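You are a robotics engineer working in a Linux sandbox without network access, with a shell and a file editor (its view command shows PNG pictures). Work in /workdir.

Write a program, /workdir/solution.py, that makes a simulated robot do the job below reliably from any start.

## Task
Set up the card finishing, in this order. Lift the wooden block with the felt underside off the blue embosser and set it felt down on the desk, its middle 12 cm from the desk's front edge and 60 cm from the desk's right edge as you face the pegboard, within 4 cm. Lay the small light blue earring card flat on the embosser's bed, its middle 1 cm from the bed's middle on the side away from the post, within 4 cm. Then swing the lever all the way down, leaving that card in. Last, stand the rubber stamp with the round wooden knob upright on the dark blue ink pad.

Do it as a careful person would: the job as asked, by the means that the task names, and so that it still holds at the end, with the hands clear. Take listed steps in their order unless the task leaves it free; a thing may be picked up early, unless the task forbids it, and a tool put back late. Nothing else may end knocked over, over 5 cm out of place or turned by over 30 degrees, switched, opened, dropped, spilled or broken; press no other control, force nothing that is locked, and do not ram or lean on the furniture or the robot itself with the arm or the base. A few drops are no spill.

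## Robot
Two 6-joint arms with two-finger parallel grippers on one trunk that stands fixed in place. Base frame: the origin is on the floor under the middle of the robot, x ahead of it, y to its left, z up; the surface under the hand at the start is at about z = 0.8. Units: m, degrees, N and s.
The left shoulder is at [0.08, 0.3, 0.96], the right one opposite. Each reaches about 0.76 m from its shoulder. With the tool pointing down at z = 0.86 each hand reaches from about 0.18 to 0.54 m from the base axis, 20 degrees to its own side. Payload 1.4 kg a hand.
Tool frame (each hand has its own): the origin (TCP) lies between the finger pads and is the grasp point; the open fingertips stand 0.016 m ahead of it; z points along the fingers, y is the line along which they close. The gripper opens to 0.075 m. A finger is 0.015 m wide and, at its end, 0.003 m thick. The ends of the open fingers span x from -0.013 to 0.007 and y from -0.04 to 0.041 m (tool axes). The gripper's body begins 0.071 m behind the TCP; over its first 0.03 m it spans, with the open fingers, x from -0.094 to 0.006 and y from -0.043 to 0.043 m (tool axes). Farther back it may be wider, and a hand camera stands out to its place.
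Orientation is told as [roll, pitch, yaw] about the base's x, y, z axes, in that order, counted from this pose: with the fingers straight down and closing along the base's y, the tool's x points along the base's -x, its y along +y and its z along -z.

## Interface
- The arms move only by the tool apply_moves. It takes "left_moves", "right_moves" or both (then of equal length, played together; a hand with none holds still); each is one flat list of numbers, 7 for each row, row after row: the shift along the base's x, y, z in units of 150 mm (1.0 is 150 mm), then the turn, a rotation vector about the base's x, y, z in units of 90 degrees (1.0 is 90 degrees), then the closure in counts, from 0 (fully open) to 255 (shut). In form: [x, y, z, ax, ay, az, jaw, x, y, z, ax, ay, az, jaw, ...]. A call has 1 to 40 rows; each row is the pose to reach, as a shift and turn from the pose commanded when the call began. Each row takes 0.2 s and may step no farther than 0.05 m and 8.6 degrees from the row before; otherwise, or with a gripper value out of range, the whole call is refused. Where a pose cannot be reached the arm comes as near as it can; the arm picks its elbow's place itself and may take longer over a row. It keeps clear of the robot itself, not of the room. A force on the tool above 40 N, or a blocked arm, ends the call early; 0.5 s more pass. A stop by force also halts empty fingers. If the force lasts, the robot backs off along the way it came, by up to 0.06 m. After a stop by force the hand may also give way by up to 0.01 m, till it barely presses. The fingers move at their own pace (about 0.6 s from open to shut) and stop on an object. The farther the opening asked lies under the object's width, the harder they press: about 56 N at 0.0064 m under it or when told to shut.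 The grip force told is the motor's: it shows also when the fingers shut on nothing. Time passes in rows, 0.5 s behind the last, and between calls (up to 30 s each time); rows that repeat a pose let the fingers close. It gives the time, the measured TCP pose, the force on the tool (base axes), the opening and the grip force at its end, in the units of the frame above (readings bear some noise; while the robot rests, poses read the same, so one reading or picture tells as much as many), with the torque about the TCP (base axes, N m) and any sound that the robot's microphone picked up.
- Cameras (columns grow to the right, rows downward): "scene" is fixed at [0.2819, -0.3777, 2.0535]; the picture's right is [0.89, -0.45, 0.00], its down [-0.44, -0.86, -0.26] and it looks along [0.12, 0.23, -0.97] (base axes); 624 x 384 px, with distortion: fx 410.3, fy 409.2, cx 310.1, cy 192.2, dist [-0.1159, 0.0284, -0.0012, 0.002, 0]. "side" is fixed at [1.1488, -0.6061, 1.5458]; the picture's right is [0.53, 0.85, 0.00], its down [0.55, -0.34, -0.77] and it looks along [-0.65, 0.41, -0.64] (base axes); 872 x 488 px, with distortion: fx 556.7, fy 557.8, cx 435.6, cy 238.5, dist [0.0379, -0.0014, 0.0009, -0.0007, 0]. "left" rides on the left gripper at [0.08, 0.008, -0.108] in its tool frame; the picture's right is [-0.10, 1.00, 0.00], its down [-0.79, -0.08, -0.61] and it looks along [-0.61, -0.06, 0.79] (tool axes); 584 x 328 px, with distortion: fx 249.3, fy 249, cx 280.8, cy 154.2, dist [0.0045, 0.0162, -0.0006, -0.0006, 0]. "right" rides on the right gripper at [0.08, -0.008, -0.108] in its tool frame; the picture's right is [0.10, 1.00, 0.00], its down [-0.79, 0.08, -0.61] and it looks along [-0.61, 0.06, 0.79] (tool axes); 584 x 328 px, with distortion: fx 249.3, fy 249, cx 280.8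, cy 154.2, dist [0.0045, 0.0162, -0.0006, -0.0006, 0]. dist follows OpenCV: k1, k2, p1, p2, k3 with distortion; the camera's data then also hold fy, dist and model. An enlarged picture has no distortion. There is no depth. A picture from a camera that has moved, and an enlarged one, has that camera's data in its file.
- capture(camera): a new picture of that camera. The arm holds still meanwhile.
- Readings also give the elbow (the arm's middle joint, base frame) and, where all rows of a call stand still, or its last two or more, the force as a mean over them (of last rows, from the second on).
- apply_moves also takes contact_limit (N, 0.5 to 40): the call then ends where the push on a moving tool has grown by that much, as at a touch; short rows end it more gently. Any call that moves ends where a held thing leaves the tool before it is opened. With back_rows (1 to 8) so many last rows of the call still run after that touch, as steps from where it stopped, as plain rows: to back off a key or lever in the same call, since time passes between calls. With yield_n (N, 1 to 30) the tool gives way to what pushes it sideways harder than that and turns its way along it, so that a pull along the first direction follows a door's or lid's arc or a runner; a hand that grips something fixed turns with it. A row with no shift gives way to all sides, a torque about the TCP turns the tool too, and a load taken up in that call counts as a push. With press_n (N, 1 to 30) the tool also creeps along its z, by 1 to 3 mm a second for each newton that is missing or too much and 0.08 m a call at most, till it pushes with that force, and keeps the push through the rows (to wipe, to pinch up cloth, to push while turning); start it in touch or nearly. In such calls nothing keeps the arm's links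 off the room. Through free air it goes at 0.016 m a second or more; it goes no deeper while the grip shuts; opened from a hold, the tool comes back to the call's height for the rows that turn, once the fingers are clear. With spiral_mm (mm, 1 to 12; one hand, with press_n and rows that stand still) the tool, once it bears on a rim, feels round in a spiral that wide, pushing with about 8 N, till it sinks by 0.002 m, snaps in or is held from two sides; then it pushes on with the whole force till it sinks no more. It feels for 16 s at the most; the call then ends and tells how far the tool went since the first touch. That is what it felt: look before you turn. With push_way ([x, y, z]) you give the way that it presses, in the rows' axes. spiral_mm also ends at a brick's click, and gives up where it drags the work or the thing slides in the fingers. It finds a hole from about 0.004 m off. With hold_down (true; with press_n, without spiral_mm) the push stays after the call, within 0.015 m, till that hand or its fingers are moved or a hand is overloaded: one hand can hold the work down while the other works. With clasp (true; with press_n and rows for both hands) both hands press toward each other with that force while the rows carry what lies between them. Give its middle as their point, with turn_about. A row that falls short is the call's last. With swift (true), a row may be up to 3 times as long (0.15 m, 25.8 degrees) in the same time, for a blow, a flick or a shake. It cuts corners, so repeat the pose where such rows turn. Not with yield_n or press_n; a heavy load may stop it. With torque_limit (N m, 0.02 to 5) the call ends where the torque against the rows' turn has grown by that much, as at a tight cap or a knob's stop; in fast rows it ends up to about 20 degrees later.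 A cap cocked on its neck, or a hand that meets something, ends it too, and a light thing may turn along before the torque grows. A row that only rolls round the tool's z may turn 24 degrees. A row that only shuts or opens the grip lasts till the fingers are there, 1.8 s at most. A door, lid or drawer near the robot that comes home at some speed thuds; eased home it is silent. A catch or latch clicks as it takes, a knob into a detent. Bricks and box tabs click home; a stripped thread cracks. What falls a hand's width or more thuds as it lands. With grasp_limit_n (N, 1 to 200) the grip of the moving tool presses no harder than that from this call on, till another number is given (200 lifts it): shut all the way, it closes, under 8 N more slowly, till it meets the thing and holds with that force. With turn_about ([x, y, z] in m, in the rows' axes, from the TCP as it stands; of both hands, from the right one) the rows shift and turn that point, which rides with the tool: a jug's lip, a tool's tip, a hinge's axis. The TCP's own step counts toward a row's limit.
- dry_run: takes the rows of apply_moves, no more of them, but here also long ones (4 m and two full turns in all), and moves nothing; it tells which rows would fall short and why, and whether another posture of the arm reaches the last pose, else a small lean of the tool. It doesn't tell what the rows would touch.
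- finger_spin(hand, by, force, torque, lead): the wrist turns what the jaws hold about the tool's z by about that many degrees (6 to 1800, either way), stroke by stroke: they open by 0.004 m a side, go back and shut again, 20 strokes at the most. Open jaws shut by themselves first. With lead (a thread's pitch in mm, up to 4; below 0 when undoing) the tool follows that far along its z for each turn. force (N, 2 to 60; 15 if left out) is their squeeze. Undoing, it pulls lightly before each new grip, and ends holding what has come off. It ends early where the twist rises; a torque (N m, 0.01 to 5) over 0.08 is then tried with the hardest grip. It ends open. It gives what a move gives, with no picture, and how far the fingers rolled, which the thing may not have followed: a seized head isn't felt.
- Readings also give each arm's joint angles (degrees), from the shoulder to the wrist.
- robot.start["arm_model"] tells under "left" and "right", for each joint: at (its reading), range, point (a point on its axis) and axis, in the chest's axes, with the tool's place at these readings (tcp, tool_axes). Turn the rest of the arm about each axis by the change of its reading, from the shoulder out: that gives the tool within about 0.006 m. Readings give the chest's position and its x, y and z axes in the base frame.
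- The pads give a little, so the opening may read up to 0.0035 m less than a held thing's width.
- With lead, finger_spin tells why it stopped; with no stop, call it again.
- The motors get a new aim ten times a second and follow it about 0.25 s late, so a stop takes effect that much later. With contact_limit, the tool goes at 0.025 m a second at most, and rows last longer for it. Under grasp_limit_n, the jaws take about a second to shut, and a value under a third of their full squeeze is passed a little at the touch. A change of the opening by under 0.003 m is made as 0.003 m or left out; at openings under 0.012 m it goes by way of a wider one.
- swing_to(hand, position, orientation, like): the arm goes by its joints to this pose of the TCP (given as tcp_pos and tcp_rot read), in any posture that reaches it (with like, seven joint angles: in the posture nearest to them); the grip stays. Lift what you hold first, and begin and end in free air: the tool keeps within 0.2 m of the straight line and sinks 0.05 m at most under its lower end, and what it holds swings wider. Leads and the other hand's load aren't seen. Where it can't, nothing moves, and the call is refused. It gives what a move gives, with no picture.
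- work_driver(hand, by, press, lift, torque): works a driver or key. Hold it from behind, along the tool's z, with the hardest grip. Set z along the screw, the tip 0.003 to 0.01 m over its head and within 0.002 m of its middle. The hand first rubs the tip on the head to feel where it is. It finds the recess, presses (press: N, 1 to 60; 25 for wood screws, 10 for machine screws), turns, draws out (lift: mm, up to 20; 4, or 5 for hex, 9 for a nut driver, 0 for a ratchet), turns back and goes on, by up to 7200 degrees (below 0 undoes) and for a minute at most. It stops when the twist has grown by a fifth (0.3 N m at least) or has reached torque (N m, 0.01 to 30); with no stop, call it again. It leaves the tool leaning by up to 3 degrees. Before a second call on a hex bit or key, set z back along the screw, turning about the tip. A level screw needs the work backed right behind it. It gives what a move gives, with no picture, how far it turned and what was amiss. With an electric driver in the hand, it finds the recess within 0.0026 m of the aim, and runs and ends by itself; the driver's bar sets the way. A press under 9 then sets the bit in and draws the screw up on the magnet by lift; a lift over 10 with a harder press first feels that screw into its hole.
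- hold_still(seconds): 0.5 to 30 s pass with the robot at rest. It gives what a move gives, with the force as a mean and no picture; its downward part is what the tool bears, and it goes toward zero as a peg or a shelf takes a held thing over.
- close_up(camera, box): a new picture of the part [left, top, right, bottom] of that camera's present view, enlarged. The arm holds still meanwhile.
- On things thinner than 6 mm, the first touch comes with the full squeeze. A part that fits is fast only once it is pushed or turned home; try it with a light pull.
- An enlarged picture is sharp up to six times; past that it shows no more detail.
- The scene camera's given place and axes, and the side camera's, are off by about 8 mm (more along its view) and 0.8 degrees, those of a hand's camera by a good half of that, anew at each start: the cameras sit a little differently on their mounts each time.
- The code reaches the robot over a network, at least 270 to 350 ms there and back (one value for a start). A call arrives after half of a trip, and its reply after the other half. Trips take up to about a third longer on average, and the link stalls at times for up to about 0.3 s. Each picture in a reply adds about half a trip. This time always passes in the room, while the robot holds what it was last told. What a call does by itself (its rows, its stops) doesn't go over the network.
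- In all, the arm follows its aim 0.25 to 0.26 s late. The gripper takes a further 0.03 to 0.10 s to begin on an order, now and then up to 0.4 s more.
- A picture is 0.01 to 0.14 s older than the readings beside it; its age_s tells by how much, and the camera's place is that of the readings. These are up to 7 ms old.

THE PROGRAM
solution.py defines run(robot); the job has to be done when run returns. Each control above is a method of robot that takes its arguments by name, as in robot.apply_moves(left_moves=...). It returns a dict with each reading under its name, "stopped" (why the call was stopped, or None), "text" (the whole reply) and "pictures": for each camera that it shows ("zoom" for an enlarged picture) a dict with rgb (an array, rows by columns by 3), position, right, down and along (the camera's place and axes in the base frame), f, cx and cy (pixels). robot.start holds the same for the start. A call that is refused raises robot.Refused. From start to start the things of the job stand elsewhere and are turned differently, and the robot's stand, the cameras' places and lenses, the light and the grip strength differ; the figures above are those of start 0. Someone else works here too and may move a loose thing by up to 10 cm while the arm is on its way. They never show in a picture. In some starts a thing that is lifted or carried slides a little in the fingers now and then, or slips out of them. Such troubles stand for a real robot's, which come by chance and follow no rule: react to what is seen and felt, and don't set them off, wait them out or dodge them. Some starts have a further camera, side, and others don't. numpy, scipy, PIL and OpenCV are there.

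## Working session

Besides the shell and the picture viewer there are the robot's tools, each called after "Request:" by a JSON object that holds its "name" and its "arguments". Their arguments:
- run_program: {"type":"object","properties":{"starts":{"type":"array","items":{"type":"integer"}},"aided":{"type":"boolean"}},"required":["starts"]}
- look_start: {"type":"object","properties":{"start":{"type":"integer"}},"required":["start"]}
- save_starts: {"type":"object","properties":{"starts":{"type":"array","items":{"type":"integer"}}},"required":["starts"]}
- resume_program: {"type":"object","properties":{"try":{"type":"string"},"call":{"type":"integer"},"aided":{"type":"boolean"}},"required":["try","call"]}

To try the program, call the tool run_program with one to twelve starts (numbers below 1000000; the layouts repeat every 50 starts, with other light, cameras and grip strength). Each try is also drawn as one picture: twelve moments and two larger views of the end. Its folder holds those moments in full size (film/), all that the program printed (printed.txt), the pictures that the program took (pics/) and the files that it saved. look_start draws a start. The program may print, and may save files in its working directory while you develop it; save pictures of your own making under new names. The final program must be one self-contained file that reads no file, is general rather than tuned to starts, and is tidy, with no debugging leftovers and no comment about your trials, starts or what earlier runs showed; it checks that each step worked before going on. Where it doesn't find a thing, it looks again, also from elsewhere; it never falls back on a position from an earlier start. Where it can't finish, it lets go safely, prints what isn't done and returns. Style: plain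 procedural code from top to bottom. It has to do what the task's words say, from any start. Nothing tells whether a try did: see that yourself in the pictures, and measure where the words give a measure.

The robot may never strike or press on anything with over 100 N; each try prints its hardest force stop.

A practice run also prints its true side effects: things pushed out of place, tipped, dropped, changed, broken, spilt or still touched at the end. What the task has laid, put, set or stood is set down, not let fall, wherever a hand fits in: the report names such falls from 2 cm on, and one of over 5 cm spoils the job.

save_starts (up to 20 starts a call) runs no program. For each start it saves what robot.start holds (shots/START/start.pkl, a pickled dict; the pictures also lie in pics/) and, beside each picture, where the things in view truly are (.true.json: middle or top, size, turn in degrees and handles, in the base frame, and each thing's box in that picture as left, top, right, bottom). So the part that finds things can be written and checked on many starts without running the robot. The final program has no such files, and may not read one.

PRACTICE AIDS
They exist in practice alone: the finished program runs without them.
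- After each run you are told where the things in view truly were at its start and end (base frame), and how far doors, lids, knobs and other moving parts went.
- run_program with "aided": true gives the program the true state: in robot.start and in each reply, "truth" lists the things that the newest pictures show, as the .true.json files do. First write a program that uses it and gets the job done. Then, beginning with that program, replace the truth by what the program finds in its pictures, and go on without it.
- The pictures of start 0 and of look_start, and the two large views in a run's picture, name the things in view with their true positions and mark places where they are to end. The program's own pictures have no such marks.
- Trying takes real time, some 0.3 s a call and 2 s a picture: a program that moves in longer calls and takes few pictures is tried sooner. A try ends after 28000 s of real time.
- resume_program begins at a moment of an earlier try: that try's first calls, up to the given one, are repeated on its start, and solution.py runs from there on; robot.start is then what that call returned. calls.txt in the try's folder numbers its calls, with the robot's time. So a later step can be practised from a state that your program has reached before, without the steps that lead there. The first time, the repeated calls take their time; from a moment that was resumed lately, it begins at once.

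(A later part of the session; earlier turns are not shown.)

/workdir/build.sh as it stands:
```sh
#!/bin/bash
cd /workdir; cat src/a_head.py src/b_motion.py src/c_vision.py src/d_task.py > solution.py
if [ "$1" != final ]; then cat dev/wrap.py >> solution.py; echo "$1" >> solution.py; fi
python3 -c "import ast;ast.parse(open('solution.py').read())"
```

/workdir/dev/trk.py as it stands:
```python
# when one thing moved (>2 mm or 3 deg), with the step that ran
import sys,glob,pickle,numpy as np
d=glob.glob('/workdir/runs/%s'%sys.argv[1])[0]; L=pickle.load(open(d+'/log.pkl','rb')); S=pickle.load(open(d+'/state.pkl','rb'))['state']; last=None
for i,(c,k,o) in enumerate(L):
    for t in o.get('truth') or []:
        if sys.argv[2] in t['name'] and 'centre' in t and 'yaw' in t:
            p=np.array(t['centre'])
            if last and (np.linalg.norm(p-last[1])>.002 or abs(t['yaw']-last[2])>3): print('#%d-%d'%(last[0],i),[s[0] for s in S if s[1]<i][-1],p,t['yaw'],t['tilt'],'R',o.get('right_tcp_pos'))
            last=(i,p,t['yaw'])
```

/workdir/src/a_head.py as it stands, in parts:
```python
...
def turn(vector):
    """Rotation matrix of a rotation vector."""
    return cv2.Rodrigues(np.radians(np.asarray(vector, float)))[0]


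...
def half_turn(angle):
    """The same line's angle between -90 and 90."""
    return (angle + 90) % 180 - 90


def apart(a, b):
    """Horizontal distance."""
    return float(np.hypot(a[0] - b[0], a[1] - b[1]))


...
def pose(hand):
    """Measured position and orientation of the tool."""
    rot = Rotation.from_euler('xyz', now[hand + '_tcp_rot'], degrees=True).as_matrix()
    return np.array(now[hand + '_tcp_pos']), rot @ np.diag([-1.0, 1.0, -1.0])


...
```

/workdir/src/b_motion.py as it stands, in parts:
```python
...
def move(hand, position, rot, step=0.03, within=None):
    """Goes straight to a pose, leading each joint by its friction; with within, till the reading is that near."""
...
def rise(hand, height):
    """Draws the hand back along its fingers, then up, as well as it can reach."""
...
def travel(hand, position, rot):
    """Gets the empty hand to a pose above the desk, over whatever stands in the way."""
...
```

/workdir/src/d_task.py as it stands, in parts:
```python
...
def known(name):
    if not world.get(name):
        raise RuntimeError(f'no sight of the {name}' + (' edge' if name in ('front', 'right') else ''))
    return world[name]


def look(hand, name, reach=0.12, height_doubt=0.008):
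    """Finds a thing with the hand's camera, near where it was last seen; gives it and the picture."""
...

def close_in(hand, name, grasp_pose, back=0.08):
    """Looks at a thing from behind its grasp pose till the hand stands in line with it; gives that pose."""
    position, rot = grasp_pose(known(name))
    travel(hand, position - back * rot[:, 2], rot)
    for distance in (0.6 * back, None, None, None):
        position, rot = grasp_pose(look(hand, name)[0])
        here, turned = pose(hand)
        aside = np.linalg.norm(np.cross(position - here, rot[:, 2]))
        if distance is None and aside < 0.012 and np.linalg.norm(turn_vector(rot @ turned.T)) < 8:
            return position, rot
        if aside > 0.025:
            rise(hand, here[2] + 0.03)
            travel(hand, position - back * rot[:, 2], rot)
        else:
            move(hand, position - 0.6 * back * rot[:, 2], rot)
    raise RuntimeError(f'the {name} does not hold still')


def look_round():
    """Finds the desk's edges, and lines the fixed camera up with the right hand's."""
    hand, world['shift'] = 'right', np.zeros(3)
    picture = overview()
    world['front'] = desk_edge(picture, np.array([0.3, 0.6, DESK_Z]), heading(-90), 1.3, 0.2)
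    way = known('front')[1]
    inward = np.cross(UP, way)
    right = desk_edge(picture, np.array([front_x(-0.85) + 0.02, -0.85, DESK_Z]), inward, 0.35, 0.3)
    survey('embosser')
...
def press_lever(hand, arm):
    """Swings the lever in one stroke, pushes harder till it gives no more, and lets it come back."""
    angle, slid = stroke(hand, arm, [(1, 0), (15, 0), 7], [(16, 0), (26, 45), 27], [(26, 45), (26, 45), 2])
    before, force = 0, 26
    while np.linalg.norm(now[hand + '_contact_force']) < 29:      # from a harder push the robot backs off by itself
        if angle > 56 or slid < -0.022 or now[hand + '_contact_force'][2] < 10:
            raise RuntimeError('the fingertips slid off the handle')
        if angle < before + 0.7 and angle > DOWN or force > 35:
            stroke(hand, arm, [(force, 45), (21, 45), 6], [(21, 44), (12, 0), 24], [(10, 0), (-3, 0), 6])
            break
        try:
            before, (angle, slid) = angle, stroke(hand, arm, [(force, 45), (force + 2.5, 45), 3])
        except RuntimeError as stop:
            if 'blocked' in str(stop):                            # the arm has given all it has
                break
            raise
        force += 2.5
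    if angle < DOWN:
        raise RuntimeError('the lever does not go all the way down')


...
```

Request:
{"name": "run_program", "arguments": {"starts": [71,72,73,74,75,76,77,78,79,81], "aided": true}}

```text
start 71: the program ran to its end; ended at 470 s after 198 calls; force stops 0; side effects: none; picture: runs/051_start71/film.png
truly, at the start (base frame, m): felt wiping block middle [0.495, -0.045, 0.829], turned -90.0 degrees; desk front top [0.43, -0.05, 0.8], turned -90.0 degrees; earring card middle [0.496, -0.249, 0.8], turned -23.0 degrees; embosser bed top [0.51, 0.0, 0.812], turned -90.0 degrees; embosser lever middle [0.534, 0.0, 0.88], turned to -0.0 degrees (shut 0.0, open 45.0); rubber stamp middle [0.453, 0.266, 0.839], turned -22.0 degrees; ink pad middle [0.371, 0.114, 0.807], turned -100.0 degrees; blue jar lid middle [0.615, 0.315, 0.867], turned -90.0 degrees; blue bead jar middle [0.615, 0.315, 0.835], turned -90.0 degrees; red jar lid middle [0.615, 0.24, 0.867], turned -90.0 degrees; red bead jar middle [0.615, 0.24, 0.835], turned -90.0 degrees; white jar lid middle [0.615, 0.39, 0.867], turned -90.0 degrees; white bead jar middle [0.615, 0.39, 0.835], turned -90.0 degrees; bangle middle [0.62, 0.48, 0.803], turned -90.0 degrees; index card middle [0.615, -0.52, 0.801], turned -90.0 degrees; card embosser middle [0.515, 0.0, 0.821], turned -90.0 degrees
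truly, at the end (base frame, m): felt wiping block middle [0.409, -0.256, 0.817], turned -90.0 degrees; desk front top [0.43, -0.05, 0.8], turned -90.0 degrees; earring card middle [0.5, -0.002, 0.812], turned 10.0 degrees; embosser bed top [0.51, 0.0, 0.812], turned -90.0 degrees; embosser lever middle [0.534, 0.0, 0.88], turned to -0.0 degrees (shut 0.0, open 45.0); rubber stamp middle [0.367, 0.12, 0.854], turned -103.0 degrees; ink pad middle [0.371, 0.114, 0.807], turned -100.0 degrees
truly, parts that move: embosser lever turns from 0 (shut) to 45 (open) degrees: -0 at the start, -0 to 44 on the way, -0 at the end; wide shallow drawer slides from 0 (shut) to 360 (open) mm: 0 at the start, 0 to 0 on the way, 0 at the end; right top drawer slides from 0 (shut) to 360 (open) mm: 0 at the start, 0 to 0 on the way, 0 at the end; tare key slides from 0 (shut) to 2 (open) mm: -0 at the start, -0 to -0 on the way, -0 at the end; counter plus key slides from 0 (shut) to 2 (open) mm: -0 at the start, -0 to -0 on the way, -0 at the end; counter zero key slides from 0 (shut) to 2 (open) mm: -0 at the start, -0 to -0 on the way, -0 at the end; mirror light key slides from 0 (shut) to 2 (open) mm: -0 at the start, -0 to -0 on the way, -0 at the end; right middle drawer slides from 0 (shut) to 360 (open) mm: 0 at the start, 0 to 0 on the way, 0 at the end
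All done.

start 72: the program ran to its end; ended at 548 s after 235 calls; force stops 0; side effects: none; picture: runs/051_start72/film.png
truly, at the start (base frame, m): felt wiping block middle [0.445, -0.045, 0.829], turned -90.0 degrees; desk front top [0.38, -0.05, 0.8], turned -90.0 degrees; earring card middle [0.334, -0.114, 0.8], turned -98.0 degrees; embosser bed top [0.46, 0.0, 0.812], turned -90.0 degrees; embosser lever middle [0.484, 0.0, 0.88], turned to -0.0 degrees (shut 0.0, open 45.0); rubber stamp middle [0.487, 0.249, 0.839], turned -161.0 degrees; ink pad middle [0.328, 0.05, 0.807], turned -115.0 degrees; blue jar lid middle [0.565, 0.315, 0.867], turned -90.0 degrees; blue bead jar middle [0.565, 0.315, 0.835], turned -90.0 degrees; red jar lid middle [0.565, 0.24, 0.867], turned -90.0 degrees; red bead jar middle [0.565, 0.24, 0.835], turned -90.0 degrees; white jar lid middle [0.565, 0.39, 0.867], turned -90.0 degrees; white bead jar middle [0.565, 0.39, 0.835], turned -90.0 degrees; bangle middle [0.57, 0.48, 0.803], turned -90.0 degrees; index card middle [0.565, -0.52, 0.801], turned -90.0 degrees; resin pendant middle [0.68, 0.295, 0.803], turned 0.0 degrees
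truly, at the end (base frame, m): felt wiping block middle [0.362, -0.259, 0.817], turned -90.0 degrees; desk front top [0.38, -0.05, 0.8], turned -90.0 degrees; earring card middle [0.451, -0.002, 0.812], turned -55.0 degrees; embosser bed top [0.46, 0.0, 0.812], turned -90.0 degrees; embosser lever middle [0.484, 0.0, 0.88], turned to -0.0 degrees (shut 0.0, open 45.0); rubber stamp middle [0.327, 0.05, 0.854], turned -121.0 degrees; ink pad middle [0.328, 0.05, 0.807], turned -115.0 degrees
truly, parts that move: embosser lever turns from 0 (shut) to 45 (open) degrees: -0 at the start, -0 to 43.4 on the way, -0 at the end; wide shallow drawer slides from 0 (shut) to 360 (open) mm: 0 at the start, 0 to 0 on the way, 0 at the end; right top drawer slides from 0 (shut) to 360 (open) mm: 0 at the start, 0 to 0 on the way, 0 at the end; tare key slides from 0 (shut) to 2 (open) mm: -0 at the start, -0 to -0 on the way, -0 at the end; counter plus key slides from 0 (shut) to 2 (open) mm: -0 at the start, -0 to -0 on the way, -0 at the end; right middle drawer slides from 0 (shut) to 360 (open) mm: 0 at the start, 0 to 0 on the way, 0 at the end; mirror light key slides from 0 (shut) to 2 (open) mm: -0 at the start, -0 to -0 on the way, -0 at the end; counter zero key slides from 0 (shut) to 2 (open) mm: -0 at the start, -0 to -0 on the way, -0 at the end
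stand_stamp: the stamp does not stand on the pad
All done.

start 73: the program ran to its end; ended at 623 s after 271 calls; force stops 0; side effects: none; picture: runs/051_start73/film.png
truly, at the start (base frame, m): felt wiping block middle [0.495, -0.045, 0.829], turned -90.0 degrees; desk front top [0.43, -0.05, 0.8], turned -90.0 degrees; earring card middle [0.553, -0.139, 0.8], turned 14.0 degrees; embosser bed top [0.51, 0.0, 0.812], turned -90.0 degrees; embosser lever middle [0.534, 0.0, 0.88], turned to -0.0 degrees (shut 0.0, open 45.0); rubber stamp middle [0.536, 0.195, 0.839], turned 131.0 degrees; ink pad middle [0.374, 0.284, 0.807], turned -113.0 degrees; blue jar lid middle [0.615, 0.315, 0.867], turned -90.0 degrees; blue bead jar middle [0.615, 0.315, 0.835], turned -90.0 degrees; red jar lid middle [0.615, 0.24, 0.867], turned -90.0 degrees; red bead jar middle [0.615, 0.24, 0.835], turned -90.0 degrees; white jar lid middle [0.615, 0.39, 0.867], turned -90.0 degrees; white bead jar middle [0.615, 0.39, 0.835], turned -90.0 degrees; bangle middle [0.62, 0.48, 0.803], turned -90.0 degrees; index card middle [0.615, -0.52, 0.801], turned -90.0 degrees; card embosser middle [0.515, 0.0, 0.821], turned -90.0 degrees
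truly, at the end (base frame, m): felt wiping block middle [0.42, -0.252, 0.817], turned -91.0 degrees; desk front top [0.43, -0.05, 0.8], turned -90.0 degrees; earring card middle [0.51, 0.008, 0.812], turned 51.0 degrees; embosser bed top [0.515, 0.004, 0.812], turned -90.0 degrees; embosser lever middle [0.539, 0.004, 0.88], turned to -0.0 degrees (shut 0.0, open 45.0); rubber stamp middle [0.377, 0.28, 0.854], turned 67.0 degrees; ink pad middle [0.374, 0.284, 0.807], turned -113.0 degrees
truly, parts that move: embosser lever turns from 0 (shut) to 45 (open) degrees: -0 at the start, -0 to 43.1 on the way, -0 at the end; wide shallow drawer slides from 0 (shut) to 360 (open) mm: 0 at the start, 0 to 0 on the way, 0 at the end; right top drawer slides from 0 (shut) to 360 (open) mm: 0 at the start, 0 to 0 on the way, 0 at the end; tare key slides from 0 (shut) to 2 (open) mm: -0 at the start, -0 to -0 on the way, -0 at the end; counter plus key slides from 0 (shut) to 2 (open) mm: -0 at the start, -0 to -0 on the way, -0 at the end; right middle drawer slides from 0 (shut) to 360 (open) mm: 0 at the start, 0 to 0 on the way, 0 at the end; counter zero key slides from 0 (shut) to 2 (open) mm: -0 at the start, -0 to -0 on the way, -0 at the end; mirror light key slides from 0 (shut) to 2 (open) mm: -0 at the start, -0 to -0 on the way, -0 at the end
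stand_stamp: the stamp does not hold still
stand_stamp: the stamp does not hold still
stand_stamp: the stamp does not hold still
All done.

start 74: the program ran to its end; ended at 485 s after 206 calls; force stops 0; side effects: none; picture: runs/051_start74/film.png
truly, at the start (base frame, m): felt wiping block middle [0.495, -0.045, 0.829], turned -90.0 degrees; desk front top [0.43, -0.05, 0.8], turned -90.0 degrees; earring card middle [0.395, -0.137, 0.8], turned 71.0 degrees; embosser bed top [0.51, 0.0, 0.812], turned -90.0 degrees; embosser lever middle [0.534, 0.0, 0.88], turned to -0.0 degrees (shut 0.0, open 45.0); rubber stamp middle [0.476, 0.208, 0.839], turned -111.0 degrees; ink pad middle [0.374, 0.114, 0.807], turned 127.0 degrees; blue jar lid middle [0.615, 0.315, 0.867], turned -90.0 degrees; blue bead jar middle [0.615, 0.315, 0.835], turned -90.0 degrees; red jar lid middle [0.615, 0.24, 0.867], turned -90.0 degrees; red bead jar middle [0.615, 0.24, 0.835], turned -90.0 degrees; white jar lid middle [0.615, 0.39, 0.867], turned -90.0 degrees; white bead jar middle [0.615, 0.39, 0.835], turned -90.0 degrees; bangle middle [0.62, 0.48, 0.803], turned -90.0 degrees; index card middle [0.615, -0.52, 0.801], turned -90.0 degrees; card embosser middle [0.515, 0.0, 0.821], turned -90.0 degrees
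truly, at the end (base frame, m): felt wiping block middle [0.419, -0.247, 0.817], turned -90.0 degrees; desk front top [0.43, -0.05, 0.8], turned -90.0 degrees; earring card middle [0.505, 0.002, 0.812], turned 106.0 degrees; embosser bed top [0.51, 0.0, 0.812], turned -90.0 degrees; embosser lever middle [0.534, 0.0, 0.88], turned to -0.0 degrees (shut 0.0, open 45.0); rubber stamp middle [0.37, 0.11, 0.854], turned -58.0 degrees; ink pad middle [0.374, 0.114, 0.807], turned 127.0 degrees
truly, parts that move: embosser lever turns from 0 (shut) to 45 (open) degrees: -0 at the start, -0 to 43.4 on the way, -0 at the end; wide shallow drawer slides from 0 (shut) to 360 (open) mm: 0 at the start, 0 to 0 on the way, 0 at the end; right top drawer slides from 0 (shut) to 360 (open) mm: 0 at the start, 0 to 0 on the way, 0 at the end; tare key slides from 0 (shut) to 2 (open) mm: -0 at the start, -0 to -0 on the way, -0 at the end; right middle drawer slides from 0 (shut) to 360 (open) mm: 0 at the start, 0 to 0 on the way, 0 at the end; counter zero key slides from 0 (shut) to 2 (open) mm: -0 at the start, -0 to -0 on the way, -0 at the end; mirror light key slides from 0 (shut) to 2 (open) mm: -0 at the start, -0 to -0 on the way, -0 at the end; counter plus key slides from 0 (shut) to 2 (open) mm: -0 at the start, -0 to -0 on the way, -0 at the end
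All done.

start 75: the program ran to its end; ended at 506 s after 212 calls; force stops 0; side effects: none; picture: runs/051_start75/film.png
truly, at the start (base frame, m): felt wiping block middle [0.545, -0.095, 0.829], turned -90.0 degrees; desk front top [0.48, -0.1, 0.8], turned -90.0 degrees; earring card middle [0.395, -0.168, 0.8], turned -124.0 degrees; embosser bed top [0.56, -0.05, 0.812], turned -90.0 degrees; embosser lever middle [0.584, -0.05, 0.88], turned to -0.0 degrees (shut 0.0, open 45.0); rubber stamp middle [0.551, 0.21, 0.839], turned -64.0 degrees; ink pad middle [0.439, 0.177, 0.807], turned 18.0 degrees; blue jar lid middle [0.665, 0.265, 0.867], turned -90.0 degrees; white jar lid middle [0.665, 0.34, 0.867], turned -90.0 degrees; blue bead jar middle [0.665, 0.265, 0.835], turned -90.0 degrees; white bead jar middle [0.665, 0.34, 0.835], turned -90.0 degrees; red jar lid middle [0.665, 0.19, 0.867], turned -90.0 degrees; red bead jar middle [0.665, 0.19, 0.835], turned -90.0 degrees; bangle middle [0.67, 0.43, 0.803], turned -90.0 degrees; card embosser middle [0.565, -0.05, 0.821], turned -90.0 degrees; wide shallow drawer middle [0.543, -0.089, 0.698], slid to 0.0 (shut 0.0, open 0.36)
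truly, at the end (base frame, m): felt wiping block middle [0.473, -0.278, 0.817], turned -91.0 degrees; desk front top [0.48, -0.1, 0.8], turned -90.0 degrees; earring card middle [0.571, -0.036, 0.812], turned -106.0 degrees; embosser bed top [0.576, -0.038, 0.812], turned -82.0 degrees; embosser lever middle [0.6, -0.035, 0.88], turned to -0.0 degrees (shut 0.0, open 45.0); rubber stamp middle [0.443, 0.18, 0.854], turned 17.0 degrees; ink pad middle [0.439, 0.177, 0.807], turned 18.0 degrees
truly, parts that move: embosser lever turns from 0 (shut) to 45 (open) degrees: -0 at the start, -0 to 43.3 on the way, -0 at the end; wide shallow drawer slides from 0 (shut) to 360 (open) mm: 0 at the start, 0 to 0 on the way, 0 at the end; right top drawer slides from 0 (shut) to 360 (open) mm: 0 at the start, 0 to 0 on the way, 0 at the end; right middle drawer slides from 0 (shut) to 360 (open) mm: 0 at the start, 0 to 0 on the way, 0 at the end; counter plus key slides from 0 (shut) to 2 (open) mm: -0 at the start, -0 to -0 on the way, -0 at the end; tare key slides from 0 (shut) to 2 (open) mm: -0 at the start, -0 to -0 on the way, -0 at the end; mirror light key slides from 0 (shut) to 2 (open) mm: -0 at the start, -0 to -0 on the way, -0 at the end; spray bottle trigger turns from 0 (shut) to 20 (open) degrees: -0 at the start, -0 to -0 on the way, -0 at the end
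All done.

start 76: the program ran to its end; ended at 483 s after 200 calls; force stops 0; side effects: none; picture: runs/051_start76/film.png
truly, at the start (base frame, m): felt wiping block middle [0.545, -0.095, 0.829], turned -90.0 degrees; desk front top [0.48, -0.1, 0.8], turned -90.0 degrees; earring card middle [0.525, -0.209, 0.8], turned 83.0 degrees; embosser bed top [0.56, -0.05, 0.812], turned -90.0 degrees; embosser lever middle [0.584, -0.05, 0.88], turned to -0.0 degrees (shut 0.0, open 45.0); rubber stamp middle [0.554, 0.238, 0.839], turned -59.0 degrees; ink pad middle [0.414, 0.198, 0.807], turned -26.0 degrees; blue jar lid middle [0.665, 0.265, 0.867], turned -90.0 degrees; white jar lid middle [0.665, 0.34, 0.867], turned -90.0 degrees; blue bead jar middle [0.665, 0.265, 0.835], turned -90.0 degrees; white bead jar middle [0.665, 0.34, 0.835], turned -90.0 degrees; red jar lid middle [0.665, 0.19, 0.867], turned -90.0 degrees; red bead jar middle [0.665, 0.19, 0.835], turned -90.0 degrees; card embosser middle [0.565, -0.05, 0.821], turned -90.0 degrees; wide shallow drawer middle [0.543, -0.089, 0.698], slid to 0.0 (shut 0.0, open 0.36); bangle middle [0.67, 0.43, 0.803], turned -90.0 degrees
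truly, at the end (base frame, m): felt wiping block middle [0.459, -0.288, 0.817], turned -90.0 degrees; desk front top [0.48, -0.1, 0.8], turned -90.0 degrees; earring card middle [0.547, -0.047, 0.812], turned 118.0 degrees; embosser bed top [0.56, -0.05, 0.812], turned -90.0 degrees; embosser lever middle [0.584, -0.05, 0.88], turned to -0.0 degrees (shut 0.0, open 45.0); rubber stamp middle [0.424, 0.196, 0.854], turned -26.0 degrees; ink pad middle [0.414, 0.198, 0.807], turned -26.0 degrees
truly, parts that move: embosser lever turns from 0 (shut) to 45 (open) degrees: -0 at the start, -0 to 43.6 on the way, -0 at the end; wide shallow drawer slides from 0 (shut) to 360 (open) mm: 0 at the start, 0 to 0 on the way, 0 at the end; right top drawer slides from 0 (shut) to 360 (open) mm: 0 at the start, 0 to 0 on the way, 0 at the end; tare key slides from 0 (shut) to 2 (open) mm: -0 at the start, -0 to -0 on the way, -0 at the end; counter plus key slides from 0 (shut) to 2 (open) mm: -0 at the start, -0 to -0 on the way, -0 at the end; right middle drawer slides from 0 (shut) to 360 (open) mm: 0 at the start, 0 to 0 on the way, 0 at the end; counter zero key slides from 0 (shut) to 2 (open) mm: -0 at the start, -0 to -0 on the way, -0 at the end; mirror light key slides from 0 (shut) to 2 (open) mm: -0 at the start, -0 to -0 on the way, -0 at the end
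All done.

start 77: the program ran to its end; ended at 473 s after 203 calls; force stops 0; side effects: none; picture: runs/051_start77/film.png
truly, at the start (base frame, m): felt wiping block middle [0.445, -0.095, 0.829], turned -90.0 degrees; desk front top [0.38, -0.1, 0.8], turned -90.0 degrees; earring card middle [0.509, -0.219, 0.8], turned -158.0 degrees; embosser bed top [0.46, -0.05, 0.812], turned -90.0 degrees; embosser lever middle [0.484, -0.05, 0.88], turned to -0.0 degrees (shut 0.0, open 45.0); rubber stamp middle [0.403, 0.127, 0.839], turned 45.0 degrees; ink pad middle [0.297, 0.137, 0.807], turned -131.0 degrees; blue jar lid middle [0.565, 0.265, 0.867], turned -90.0 degrees; white jar lid middle [0.565, 0.34, 0.867], turned -90.0 degrees; blue bead jar middle [0.565, 0.265, 0.835], turned -90.0 degrees; white bead jar middle [0.565, 0.34, 0.835], turned -90.0 degrees; red jar lid middle [0.565, 0.19, 0.867], turned -90.0 degrees; red bead jar middle [0.565, 0.19, 0.835], turned -90.0 degrees; bangle middle [0.57, 0.43, 0.803], turned -90.0 degrees; card embosser middle [0.465, -0.05, 0.821], turned -90.0 degrees; wide shallow drawer middle [0.443, -0.089, 0.698], slid to 0.0 (shut 0.0, open 0.36)
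truly, at the end (base frame, m): felt wiping block middle [0.349, -0.307, 0.817], turned -120.0 degrees; desk front top [0.38, -0.1, 0.8], turned -90.0 degrees; earring card middle [0.447, -0.046, 0.812], turned -109.0 degrees; embosser bed top [0.46, -0.05, 0.812], turned -90.0 degrees; embosser lever middle [0.484, -0.05, 0.88], turned to -0.0 degrees (shut 0.0, open 45.0); rubber stamp middle [0.3, 0.13, 0.854], turned 44.0 degrees; ink pad middle [0.297, 0.137, 0.807], turned -131.0 degrees
truly, parts that move: embosser lever turns from 0 (shut) to 45 (open) degrees: -0 at the start, -0 to 43.8 on the way, -0 at the end; wide shallow drawer slides from 0 (shut) to 360 (open) mm: 0 at the start, 0 to 0 on the way, 0 at the end; tare key slides from 0 (shut) to 2 (open) mm: -0 at the start, -0 to -0 on the way, -0 at the end; right top drawer slides from 0 (shut) to 360 (open) mm: 0 at the start, 0 to 0 on the way, 0 at the end; counter plus key slides from 0 (shut) to 2 (open) mm: -0 at the start, -0 to -0 on the way, -0 at the end; counter zero key slides from 0 (shut) to 2 (open) mm: -0 at the start, -0 to -0 on the way, -0 at the end; right middle drawer slides from 0 (shut) to 360 (open) mm: 0 at the start, 0 to 0 on the way, 0 at the end; mirror light key slides from 0 (shut) to 2 (open) mm: -0 at the start, -0 to -0 on the way, -0 at the end
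All done.

start 78: the program ran to its end; ended at 486 s after 197 calls; force stops 0; side effects: none; picture: runs/051_start78/film.png
truly, at the start (base frame, m): felt wiping block middle [0.495, -0.045, 0.829], turned -90.0 degrees; desk front top [0.43, -0.05, 0.8], turned -90.0 degrees; earring card middle [0.317, -0.117, 0.8], turned 64.0 degrees; embosser bed top [0.51, 0.0, 0.812], turned -90.0 degrees; embosser lever middle [0.534, 0.0, 0.88], turned to -0.0 degrees (shut 0.0, open 45.0); rubber stamp middle [0.489, 0.135, 0.839], turned 29.0 degrees; ink pad middle [0.33, 0.144, 0.807], turned 105.0 degrees; blue jar lid middle [0.615, 0.315, 0.867], turned -90.0 degrees; blue bead jar middle [0.615, 0.315, 0.835], turned -90.0 degrees; red jar lid middle [0.615, 0.24, 0.867], turned -90.0 degrees; red bead jar middle [0.615, 0.24, 0.835], turned -90.0 degrees; white jar lid middle [0.615, 0.39, 0.867], turned -90.0 degrees; white bead jar middle [0.615, 0.39, 0.835], turned -90.0 degrees; bangle middle [0.62, 0.48, 0.803], turned -90.0 degrees; index card middle [0.615, -0.52, 0.801], turned -90.0 degrees; card embosser middle [0.515, 0.0, 0.821], turned -90.0 degrees
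truly, at the end (base frame, m): felt wiping block middle [0.414, -0.241, 0.817], turned -90.0 degrees; desk front top [0.43, -0.05, 0.8], turned -90.0 degrees; earring card middle [0.499, 0.003, 0.812], turned 77.0 degrees; embosser bed top [0.51, 0.0, 0.812], turned -90.0 degrees; embosser lever middle [0.534, 0.0, 0.88], turned to -0.0 degrees (shut 0.0, open 45.0); rubber stamp middle [0.334, 0.148, 0.854], turned 101.0 degrees; ink pad middle [0.33, 0.144, 0.807], turned 105.0 degrees
truly, parts that move: embosser lever turns from 0 (shut) to 45 (open) degrees: -0 at the start, -0 to 43.8 on the way, -0 at the end; wide shallow drawer slides from 0 (shut) to 360 (open) mm: 0 at the start, 0 to 0 on the way, 0 at the end; tare key slides from 0 (shut) to 2 (open) mm: -0 at the start, -0 to -0 on the way, -0 at the end; right top drawer slides from 0 (shut) to 360 (open) mm: 0 at the start, 0 to 0 on the way, 0 at the end; right middle drawer slides from 0 (shut) to 360 (open) mm: 0 at the start, 0 to 0 on the way, 0 at the end; mirror light key slides from 0 (shut) to 2 (open) mm: -0 at the start, -0 to -0 on the way, -0 at the end; counter zero key slides from 0 (shut) to 2 (open) mm: -0 at the start, -0 to -0 on the way, -0 at the end; counter plus key slides from 0 (shut) to 2 (open) mm: -0 at the start, -0 to -0 on the way, -0 at the end
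All done.

start 79: the program ran to its end; ended at 492 s after 200 calls; force stops 0; side effects: none; picture: runs/051_start79/film.png
truly, at the start (base frame, m): felt wiping block middle [0.545, -0.045, 0.829], turned -90.0 degrees; desk front top [0.48, -0.05, 0.8], turned -90.0 degrees; earring card middle [0.398, -0.146, 0.8], turned 69.0 degrees; embosser bed top [0.56, 0.0, 0.812], turned -90.0 degrees; embosser lever middle [0.584, 0.0, 0.88], turned to -0.0 degrees (shut 0.0, open 45.0); rubber stamp middle [0.542, 0.282, 0.839], turned 16.0 degrees; ink pad middle [0.402, 0.045, 0.807], turned -97.0 degrees; blue jar lid middle [0.665, 0.315, 0.867], turned -90.0 degrees; red jar lid middle [0.665, 0.24, 0.867], turned -90.0 degrees; blue bead jar middle [0.665, 0.315, 0.835], turned -90.0 degrees; red bead jar middle [0.665, 0.24, 0.835], turned -90.0 degrees; white jar lid middle [0.665, 0.39, 0.867], turned -90.0 degrees; white bead jar middle [0.665, 0.39, 0.835], turned -90.0 degrees; bangle middle [0.67, 0.48, 0.803], turned -90.0 degrees; card embosser middle [0.565, 0.0, 0.821], turned -90.0 degrees; wide shallow drawer middle [0.543, -0.039, 0.698], slid to 0.0 (shut 0.0, open 0.36)
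truly, at the end (base frame, m): felt wiping block middle [0.457, -0.255, 0.817], turned -89.0 degrees; desk front top [0.48, -0.05, 0.8], turned -90.0 degrees; earring card middle [0.55, 0.002, 0.812], turned 90.0 degrees; embosser bed top [0.56, 0.0, 0.812], turned -90.0 degrees; embosser lever middle [0.584, 0.0, 0.88], turned to -0.0 degrees (shut 0.0, open 45.0); rubber stamp middle [0.406, 0.042, 0.854], turned 85.0 degrees; ink pad middle [0.402, 0.045, 0.807], turned -97.0 degrees
truly, parts that move: embosser lever turns from 0 (shut) to 45 (open) degrees: -0 at the start, -0 to 43.8 on the way, -0 at the end; wide shallow drawer slides from 0 (shut) to 360 (open) mm: 0 at the start, 0 to 0 on the way, 0 at the end; right top drawer slides from 0 (shut) to 360 (open) mm: 0 at the start, 0 to 0 on the way, 0 at the end; right middle drawer slides from 0 (shut) to 360 (open) mm: 0 at the start, 0 to 0 on the way, 0 at the end; mirror light key slides from 0 (shut) to 2 (open) mm: -0 at the start, -0 to -0 on the way, -0 at the end; counter plus key slides from 0 (shut) to 2 (open) mm: -0 at the start, -0 to -0 on the way, -0 at the end; counter zero key slides from 0 (shut) to 2 (open) mm: -0 at the start, -0 to -0 on the way, -0 at the end; tare key slides from 0 (shut) to 2 (open) mm: -0 at the start, -0 to -0 on the way, -0 at the end
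All done.

start 81: the program ran to its end; ended at 493 s after 215 calls; force stops 0; side effects: none; picture: runs/051_start81/film.png
truly, at the start (base frame, m): felt wiping block middle [0.495, -0.095, 0.829], turned -90.0 degrees; desk front top [0.43, -0.1, 0.8], turned -90.0 degrees; earring card middle [0.405, -0.071, 0.8], turned 88.0 degrees; embosser bed top [0.51, -0.05, 0.812], turned -90.0 degrees; embosser lever middle [0.534, -0.05, 0.88], turned to -0.0 degrees (shut 0.0, open 45.0); rubber stamp middle [0.414, 0.08, 0.839], turned 156.0 degrees; ink pad middle [0.416, 0.212, 0.807], turned -7.0 degrees; blue jar lid middle [0.615, 0.265, 0.867], turned -90.0 degrees; white jar lid middle [0.615, 0.34, 0.867], turned -90.0 degrees; blue bead jar middle [0.615, 0.265, 0.835], turned -90.0 degrees; white bead jar middle [0.615, 0.34, 0.835], turned -90.0 degrees; red jar lid middle [0.615, 0.19, 0.867], turned -90.0 degrees; red bead jar middle [0.615, 0.19, 0.835], turned -90.0 degrees; bangle middle [0.62, 0.43, 0.803], turned -90.0 degrees; card embosser middle [0.515, -0.05, 0.821], turned -90.0 degrees; wide shallow drawer middle [0.493, -0.089, 0.698], slid to 0.0 (shut 0.0, open 0.36)
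truly, at the end (base frame, m): felt wiping block middle [0.41, -0.295, 0.817], turned -91.0 degrees; desk front top [0.43, -0.1, 0.8], turned -90.0 degrees; earring card middle [0.499, -0.05, 0.812], turned 115.0 degrees; embosser bed top [0.504, -0.05, 0.812], turned -90.0 degrees; embosser lever middle [0.528, -0.05, 0.88], turned to -0.0 degrees (shut 0.0, open 45.0); rubber stamp middle [0.421, 0.213, 0.854], turned 175.0 degrees; ink pad middle [0.416, 0.212, 0.807], turned -7.0 degrees
truly, parts that move: embosser lever turns from 0 (shut) to 45 (open) degrees: -0 at the start, -0 to 43.3 on the way, -0 at the end; wide shallow drawer slides from 0 (shut) to 360 (open) mm: 0 at the start, 0 to 0 on the way, 0 at the end; right top drawer slides from 0 (shut) to 360 (open) mm: 0 at the start, 0 to 0 on the way, 0 at the end; tare key slides from 0 (shut) to 2 (open) mm: -0 at the start, -0 to -0 on the way, -0 at the end; right middle drawer slides from 0 (shut) to 360 (open) mm: 0 at the start, 0 to 0 on the way, 0 at the end; counter plus key slides from 0 (shut) to 2 (open) mm: -0 at the start, -0 to -0 on the way, -0 at the end; counter zero key slides from 0 (shut) to 2 (open) mm: -0 at the start, -0 to -0 on the way, -0 at the end; mirror light key slides from 0 (shut) to 2 (open) mm: -0 at the start, -0 to -0 on the way, -0 at the end
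All done.
```

```bash
cd /workdir && python3 dev/acc.py 051; echo; sed -n '/== stand_stamp/,$p' runs/051_start73/log.txt | cut -c1-150 | head -50
```

```text
051_start71   block [-1 -6]   goal est [0 -9]    seen off [-0 -0]   | card [-0 -2]   emb [0 0]    lev 44.0 | stamp [-5 -5]   dyaw -3 z 854 t 468
051_start72   block [2 -9]    goal est [0 -9]    seen off [11 -11]  | card [1 -2]    emb [0 0]    lev 43.4 | stamp [0 -1]    dyaw -6 z 854 t 546
051_start73   block [10 -2]   goal est [9 -6]    seen off [4 5]     | card [5 4]     emb [5 4]    lev 43.1 | stamp [3 4]     dyaw 0 z 854 t 621
051_start74   block [9 3]     goal est [6 -1]    seen off [6 11]    | card [5 2]     emb [0 0]    lev 43.4 | stamp [-1 6]    dyaw -5 z 854 t 483
051_start75   block [13 22]   goal est [10 13]   seen off [8 22]    | card [5 2]     emb [16 12]  lev 43.3 | stamp [5 2]     dyaw -1 z 854 t 504
051_start76   block [-1 12]   goal est [3 10]    seen off [-3 5]    | card [-3 3]    emb [0 0]    lev 43.6 | stamp [10 3]    dyaw 0 z 854 t 480
051_start77   block [-11 -7]  goal est [-10 -9]  seen off [-7 11]   | card [-3 4]    emb [0 0]    lev 43.8 | stamp [3 7]     dyaw -5 z 854 t 470
051_start78   block [4 9]     goal est [1 4]     seen off [10 12]   | card [-1 3]    emb [0 0]    lev 43.8 | stamp [3 -5]    dyaw -4 z 854 t 483
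051_start79   block [-3 -5]   goal est [1 -6]    seen off [2 3]     | card [-0 2]    emb [0 0]    lev 43.8 | stamp [2 4]     dyaw 2 z 854 t 490
051_start81   block [0 5]     goal est [-2 2]    seen off [7 14]    | card [5 0]     emb [-6 0]   lev 43.3 | stamp [5 2]     dyaw 2 z 854 t 491

== stand_stamp #178 t=422
 #180 travel right [112 -595 1000] err [2 -1 -2] q [-80   7   0  92  71  90   0]
 #181 scene sees block NONE
 #181 scene sees card NONE
 #182 grip 0.055 -> 0.055 0.2 stamp[536 195 839] y131 t0
 #184 travel left [514 185 937] err [-0 2 2] q [ 15  40   0  58  67 101  37]
 #185 left sees stamp [525 191 807] y-49 tilt 2 0 a0.93 v1.00 err [-11 -4 7] yaw 0
 #186 move [517 188 915] err [1 1 1] 0  
 #187 left sees stamp [525 192 808] y-49 tilt 3 -0 a0.87 v1.00 err [-11 -3 8] yaw -0
 #188 move [517 192 917] err [-1 1 -3] 1  
 #189 left sees stamp [526 195 807] y-49 tilt 1 -0 a0.98 v1.00 err [-10 0 7] yaw -0
 #190 move [518 192 916] err [1 -1 3] 1  
 #191 left sees stamp [525 194 809] y-48 tilt 3 -0 a0.95 v1.00 err [-11 -1 9] yaw 1
 #192 move [517 193 918] err [-0 1 -1] 0  
!! #192 stand_stamp: the stamp does not hold still
== let_go #192 t=455
 #194 grip 0.075 -> 0.075 0.0 
 #197 grip 0.075 -> 0.075 0.0 
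== stand_stamp #197 t=461
 #199 travel left [112 595 1000] err [0 1 -1] q [-80   7   0  92  72  90   0]
 #200 scene sees block NONE
 #200 scene sees card NONE
 #201 grip 0.055 -> 0.055 0.1 stamp[536 195 839] y131 t0
 #203 travel left [514 185 937] err [-1 1 4] q [ 15  40   0  58  67 101  38]
 #204 left sees stamp [525 192 806] y-49 tilt 2 0 a0.90 v1.00 err [-11 -3 6] yaw -0
 #205 move [518 189 915] err [0 1 0] 0  
 #206 left sees stamp [525 193 808] y-50 tilt 3 -0 a0.87 v1.00 err [-11 -2 8] yaw -1
 #207 move [517 192 916] err [-2 0 -2] 1  
 #208 left sees stamp [526 195 807] y-49 tilt 1 -0 a0.98 v1.00 err [-10 0 7] yaw 0
 #209 move [518 192 916] err [1 -0 2] 1  
 #210 left sees stamp [525 193 809] y-48 tilt 3 0 a0.94 v1.00 err [-11 -2 9] yaw 1
 #211 move [517 193 917] err [-1 1 -2] 0  
!! #211 stand_stamp: the stamp does not hold still
== let_go #211 t=492
 #213 grip 0.075 -> 0.075 0.0 
 #216 grip 0.075 -> 0.075 0.1 
== stand_stamp #216 t=499
 #218 travel left [112 595 1000] err [2 -0 -1] q [-80   7   0  92  71  90   0]
 #219 scene sees block NONE
 #219 scene sees card NONE
 #220 grip 0.055 -> 0.055 0.0 stamp[536 195 839] y131 t0
 #222 travel left [514 185 937] err [-0 1 3] q [ 15  40   0  59  67 101  37]
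 #223 left sees stamp [525 191 807] y-48 tilt 2 0 a0.96 v1.00 err [-11 -4 7] yaw 1
 #224 move [517 188 915] err [-1 1 -2] 0  
 #225 left sees stamp [525 193 808] y-49 tilt 3 0 a0.91 v1.00 err [-11 -2 8] yaw -0
 #226 move [517 192 916] err [-1 1 -3] 1  
 #227 left sees stamp [526 196 807] y-49 tilt 1 -0 a0.99 v1.00 err [-10 1 7] yaw 0
 #228 move [518 193 916] err [1 -1 1] 1  
 #229 left sees stamp [525 193 809] y-49 tilt 3 -1 a0.84 v1.00 err [-11 -2 9] yaw -0
 #230 move [517 193 917] err [-1 1 -1] 0  
```

```bash
cd /workdir && sed -n '/== stand_stamp/,$p' runs/051_start72/log.txt | cut -c1-150 | head -45; echo; sed -n '/== swing_lever/,/== stand_stamp/p' runs/051_start75/log.txt | cut -c1-170 | head -40; python3 dev/trk.py 051_start75 embosser | head -20
```

```text
== stand_stamp #168 t=399
 #170 travel right [112 -595 1000] err [1 -0 -4] q [-80   7   0  92  71  90   0]
 #171 scene sees block NONE
 #171 scene sees card NONE
 #172 grip 0.055 -> 0.055 0.1 stamp[487 249 839] y-161 t0
 #174 travel left [478 245 940] err [-0 2 3] q [  8  35   0  67  71  84 -39]
 #175 left sees stamp [483 253 803] y17 tilt -2 1 a0.99 v1.00 err [-4 4 3] yaw -2
 #176 move [478 260 912] err [1 -1 3] 0  
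 #177 left sees stamp [483 253 798] y15 tilt -2 -1 a0.83 v1.00 err [-4 4 -2] yaw -4
 #178 move [483 253 859] err [-1 -0 -2] 1 * 
 #179 grip 0.000 -> 0.0301 30.2 stamp[485 247 839] y-161 t0
 #180 move [482 252 884] err [-0 0 -1] 0  stamp[485 247 866] y-161 t1
 #181 move [323 36 884] err [-1 2 -1] 0 * stamp[329 37 864] y-111 t3
 #182 left sees stamp [334 37 818] y64 tilt -5 3 a0.74 v0.68 err [5 0 -6] yaw -5
 #182 left sees pad [326 50 802] y63 tilt 0 3 a0.95 v0.69 err [-2 -0 2] yaw -2
 #183 move [306 51 884] err [-1 2 -1] 0 * stamp[313 52 864] y-112 t2
 #184 left sees stamp [318 52 817] y62 tilt -5 3 a0.74 v0.67 err [5 0 -8] yaw -6
 #184 left sees pad [322 50 802] y64 tilt 0 1 a0.95 v0.64 err [-6 -0 2] yaw -1
 #185 move [310 50 884] err [-0 1 -2] 1 * stamp[316 49 862] y-112 t2
 #186 move [310 50 873] err [-1 0 0] 0  stamp[317 49 855] y-112 t2
 #187 move [310 50 863] err [1 -0 10] 0  stamp[317 49 854] y-112 t1
 #189 grip 0.055 -> 0.055 0.1 stamp[318 49 854] y-112 t0
 #191 left sees stamp [307 51 819] y61 tilt -2 -3 a0.80 v1.00 err [-11 2 4] yaw -7
 #191 left sees pad [325 48 801] y63 tilt 1 2 a0.95 v0.88 err [-3 -2 1] yaw -2
!! #191 stand_stamp: the stamp does not stand on the pad
== let_go #191 t=454
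 #193 grip 0.075 -> 0.075 0.2 
 #196 grip 0.075 -> 0.0748 0.1 
== stand_stamp #196 t=462
 #199 travel left [112 596 1000] err [1 -0 -3] q [-80   7   0  92  71  90   0]
 #200 scene sees block NONE
 #200 scene sees card NONE
 #201 grip 0.055 -> 0.055 0.1 stamp[318 49 854] y-112 t0
 #203 travel left [309 50 940] err [-0 1 1] q [45 18  0 92 60 90  2]
 #204 left sees stamp [311 55 818] y68 tilt -1 -1 a0.90 v1.00 err [-7 6 3] yaw -0
 #205 move [305 60 926] err [0 -1 -1] 0  
 #206 left sees stamp [310 58 820] y70 tilt -2 -2 a0.89 v1.00 err [-8 9 5] yaw 2
 #207 left sees stamp [310 58 820] y70 tilt -2 -2 a0.89 v1.00 err [-8 9 5] yaw 2
 #207 left sees pad [328 51 801] y64 tilt 1 2 a1.00 v0.73 err [-0 1 1] yaw -1
 #208 move [310 58 881] err [-0 2 -2] 0 * 
 #209 grip 0.000 -> 0.0304 30.4 stamp[318 49 854] y-112 t0
 #210 move [309 60 892] err [-1 0 -0] 0  stamp[318 50 866] y-112 t0
 #211 move [323 44 892] err [-2 1 -2] 1 * stamp[332 35 864] y-116 t1
 #212 left sees stamp [327 40 824] y67 tilt -3 -2 a0.66 v0.63 err [-5 5 -1] yaw 3
 #212 left sees pad [326 51 800] y63 tilt 1 2 a0.96 v0.75 err [-2 1 -0] yaw -2

== swing_lever #149 t=336
 #151 travel right [112 -595 1000] err [2 -2 -1] q [-80   7   0  92  71  90   0]
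 #152 scene sees block NONE
 #152 scene sees card NONE
 #153 grip 0.008 -> 0.0078 0.0 
 #155 travel right [552 -50 991] err [1 -2 3] q [ 19  49   0  39  74  78 109]
 #156 right sees embosser [568 -46 808] y-4 tilt 5 -2 a0.87 v0.83 err [3 4 8] yaw -4
 #160 move [555 -51 979] err [-0 0 3] 1 * 
 #161 right sees embosser [568 -45 810] y-4 tilt 4 -3 a0.83 v0.73 err [3 5 10] yaw -4
 #162 move [556 -49 973] err [0 -0 -1] 1 * 
 #163 right sees embosser [569 -46 812] y-4 tilt 4 -3 a0.87 v0.67 err [4 4 12] yaw -4
 #164 move [557 -50 958] err [-3 1 8] 1  
   push [554 -47 945] ang 1.7 slid -2.2 | #165 true -0.0 [616 -50] F [-3 -1  5] dq [1 4 3] g 8.2 1
   push [558 -45 957] ang -3.4 slid 6.2 | #166 true -0.0 [616 -50] F [3 1 1] dq [1 0 0] g 7.8 0
   push [520 -39 863] ang 42.9 slid -20.4 | #167 true 43.3 [633 -30] F [-4 -2 19] dq [4 7 3] g 8.2 2
   push [521 -39 862] ang 43.2 slid -21.0 | #168 true 43.3 [633 -30] F [-9 -5 21] dq [4 7 4] g 7.8 0
   push [562 -41 962] ang -5.9 slid 8.7 | #169 true -0.0 [632 -31] F [-5 -1 -3] dq [0 0 0] g 7.8 0
   REACHED None
 #173 travel right [491 -136 960] err [-0 -1 -6] q [ 21  42   0  52  74  82 -28]
 #174 grip 0.075 -> 0.0745 0.1 
 #175 right sees embosser [585 -34 805] y3 tilt 3 -4 a0.93 v0.76 err [4 4 5] yaw -5
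 #175 card on plate ('[6 4 0]', 160) card[571 -36 812] y-106 t0 embosser[581 -38 821] y-82 t0
== stand_stamp #175 t=416
#166-167 swing_lever [ 0.582 -0.037  0.821] -82.0 0 R [0.5185, -0.0379, 0.8791]
```

```bash
cd /workdir && python3 dev/acc.py 037 038 039 040 041 044 | awk '{print $1, $0}' | sed 's/.*\(0[0-9][0-9]_start[0-9]*\).*emb \(\[[^]]*\]\) *lev \([0-9.]*\).*/\1 \2 \3/' | grep -v "\[-\?[0-3] -\?[0-3]\]" ; grep -h "push" runs/0{37,38,39,40,41,44,51}*/log.txt | awk '{for(i=1;i<=NF;i++) if($i=="ang"&&$(i+1)>30) print int($(i+3))}' | sort -n | uniq -c | tr '\n' ';'; grep -h '^!!' runs/0{37,38,39,40,41,44,51}*/log.txt | cut -d' ' -f3- | cut -c1-80| sort | uniq -c | sort -rn
```

```text
037_start25 [18 9] 43.3
038_start14 [-5 0] 43.5
040_start50 [-4 2] 43.6
040_start80 [-7 1] 43.4
041_start64 [-4 0] 43.3
      1 -21;      1 -20;      2 -16;      5 -1;     16 0;     22 1;     42 2;     47 3;     16 4;      9 5;      2 6;     60 All done.
      9 get_card_ready: no sight of the card
      8 lay_card: no sight of the card
      3 stand_stamp: the stamp does not hold still
      2 stand_stamp: the stamp does not stand on the pad
      2 stand_stamp: a pose is out of reach
      2 move_block: stopped in row 12 (right hand): the held thing left the tool; the co
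      1 swing_lever: the fingertips find no seat on the handle
      1 swing_lever: stopped in row 6 (right hand): the held thing left the tool; the co
      1 stand_stamp: stopped in row 10 (left hand): the held thing left the tool; the co
      1 move_block: stopped in row 10 (right hand): the held thing left the tool; the co
      1 lay_card: the fingertips did not land on the card
      1 lay_card: the desk's edge is not in sight
      1 lay_card: stopped in row 22 (right hand): the held thing left the tool; the comm
      1 lay_card: stopped in row 2 (right hand): the arm was blocked (hand on something 
      1 lay_card: stopped in row 13 (right hand): the held thing left the tool; the comm
      1 get_card_ready: the fingertips did not land on the card
```

```bash
cd /workdir && python3 - <<'EOF'
p='src/d_task.py'; s=open(p).read()
a=s.index('def close_in('); b=s.index('def look_round():')
s=s[:a]+'''def close_in(hand, name, grasp_pose, back=0.08):
    """Looks at a thing from behind its grasp pose till the hand stands in line with it; gives that pose."""
    thing = known(name)
    position, rot = grasp_pose(thing)
    travel(hand, position - back * rot[:, 2], rot)
    for attempt in range(4):
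        before, thing = thing, look(hand, name)[0]
        shift, twist = thing['at'] - before['at'], half_turn(thing['yaw'] - before['yaw'])
        if attempt and apart(thing['at'], before['at']) < 0.012 and abs(twist) < 8:
            return position + shift, turn([0, 0, twist]) @ rot
        position, rot = grasp_pose(thing)
        here = pose(hand)[0]
        if np.linalg.norm(np.cross(position - here, rot[:, 2])) > 0.025:
            rise(hand, here[2] + 0.03)
            travel(hand, position - back * rot[:, 2], rot)
        else:
            move(hand, position - 0.6 * back * rot[:, 2], rot)
    raise RuntimeError(f'the {name} does not hold still')


'''+s[b:]
s=s.replace("slid < -0.022","slid < -0.035")
open(p,'w').write(s)
EOF
grep -n "a pose is out of reach" runs/0{37,38,39,40,41,44,51}*/log.txt | cut -c1-120; grep -n "no seat\|edge is not in sight\|did not land" runs/0{37,38,39,40,41,44,51}*/log.txt | cut -c1-140
```

```text
runs/039_start30/log.txt:131:!! #203 stand_stamp: a pose is out of reach
runs/039_start30/log.txt:157:!! #231 stand_stamp: a pose is out of reach
runs/037_start0/log.txt:138:!! #212 swing_lever: the fingertips find no seat on the handle
runs/037_start25/log.txt:50:!! #88 lay_card: the fingertips did not land on the card
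runs/041_start62/log.txt:26:!! #55 get_card_ready: the fingertips did not land on the card
runs/044_start62/log.txt:63:!! #113 lay_card: the desk's edge is not in sight
```

```bash
cd /workdir && ./build.sh
```

```text
(no output)
```

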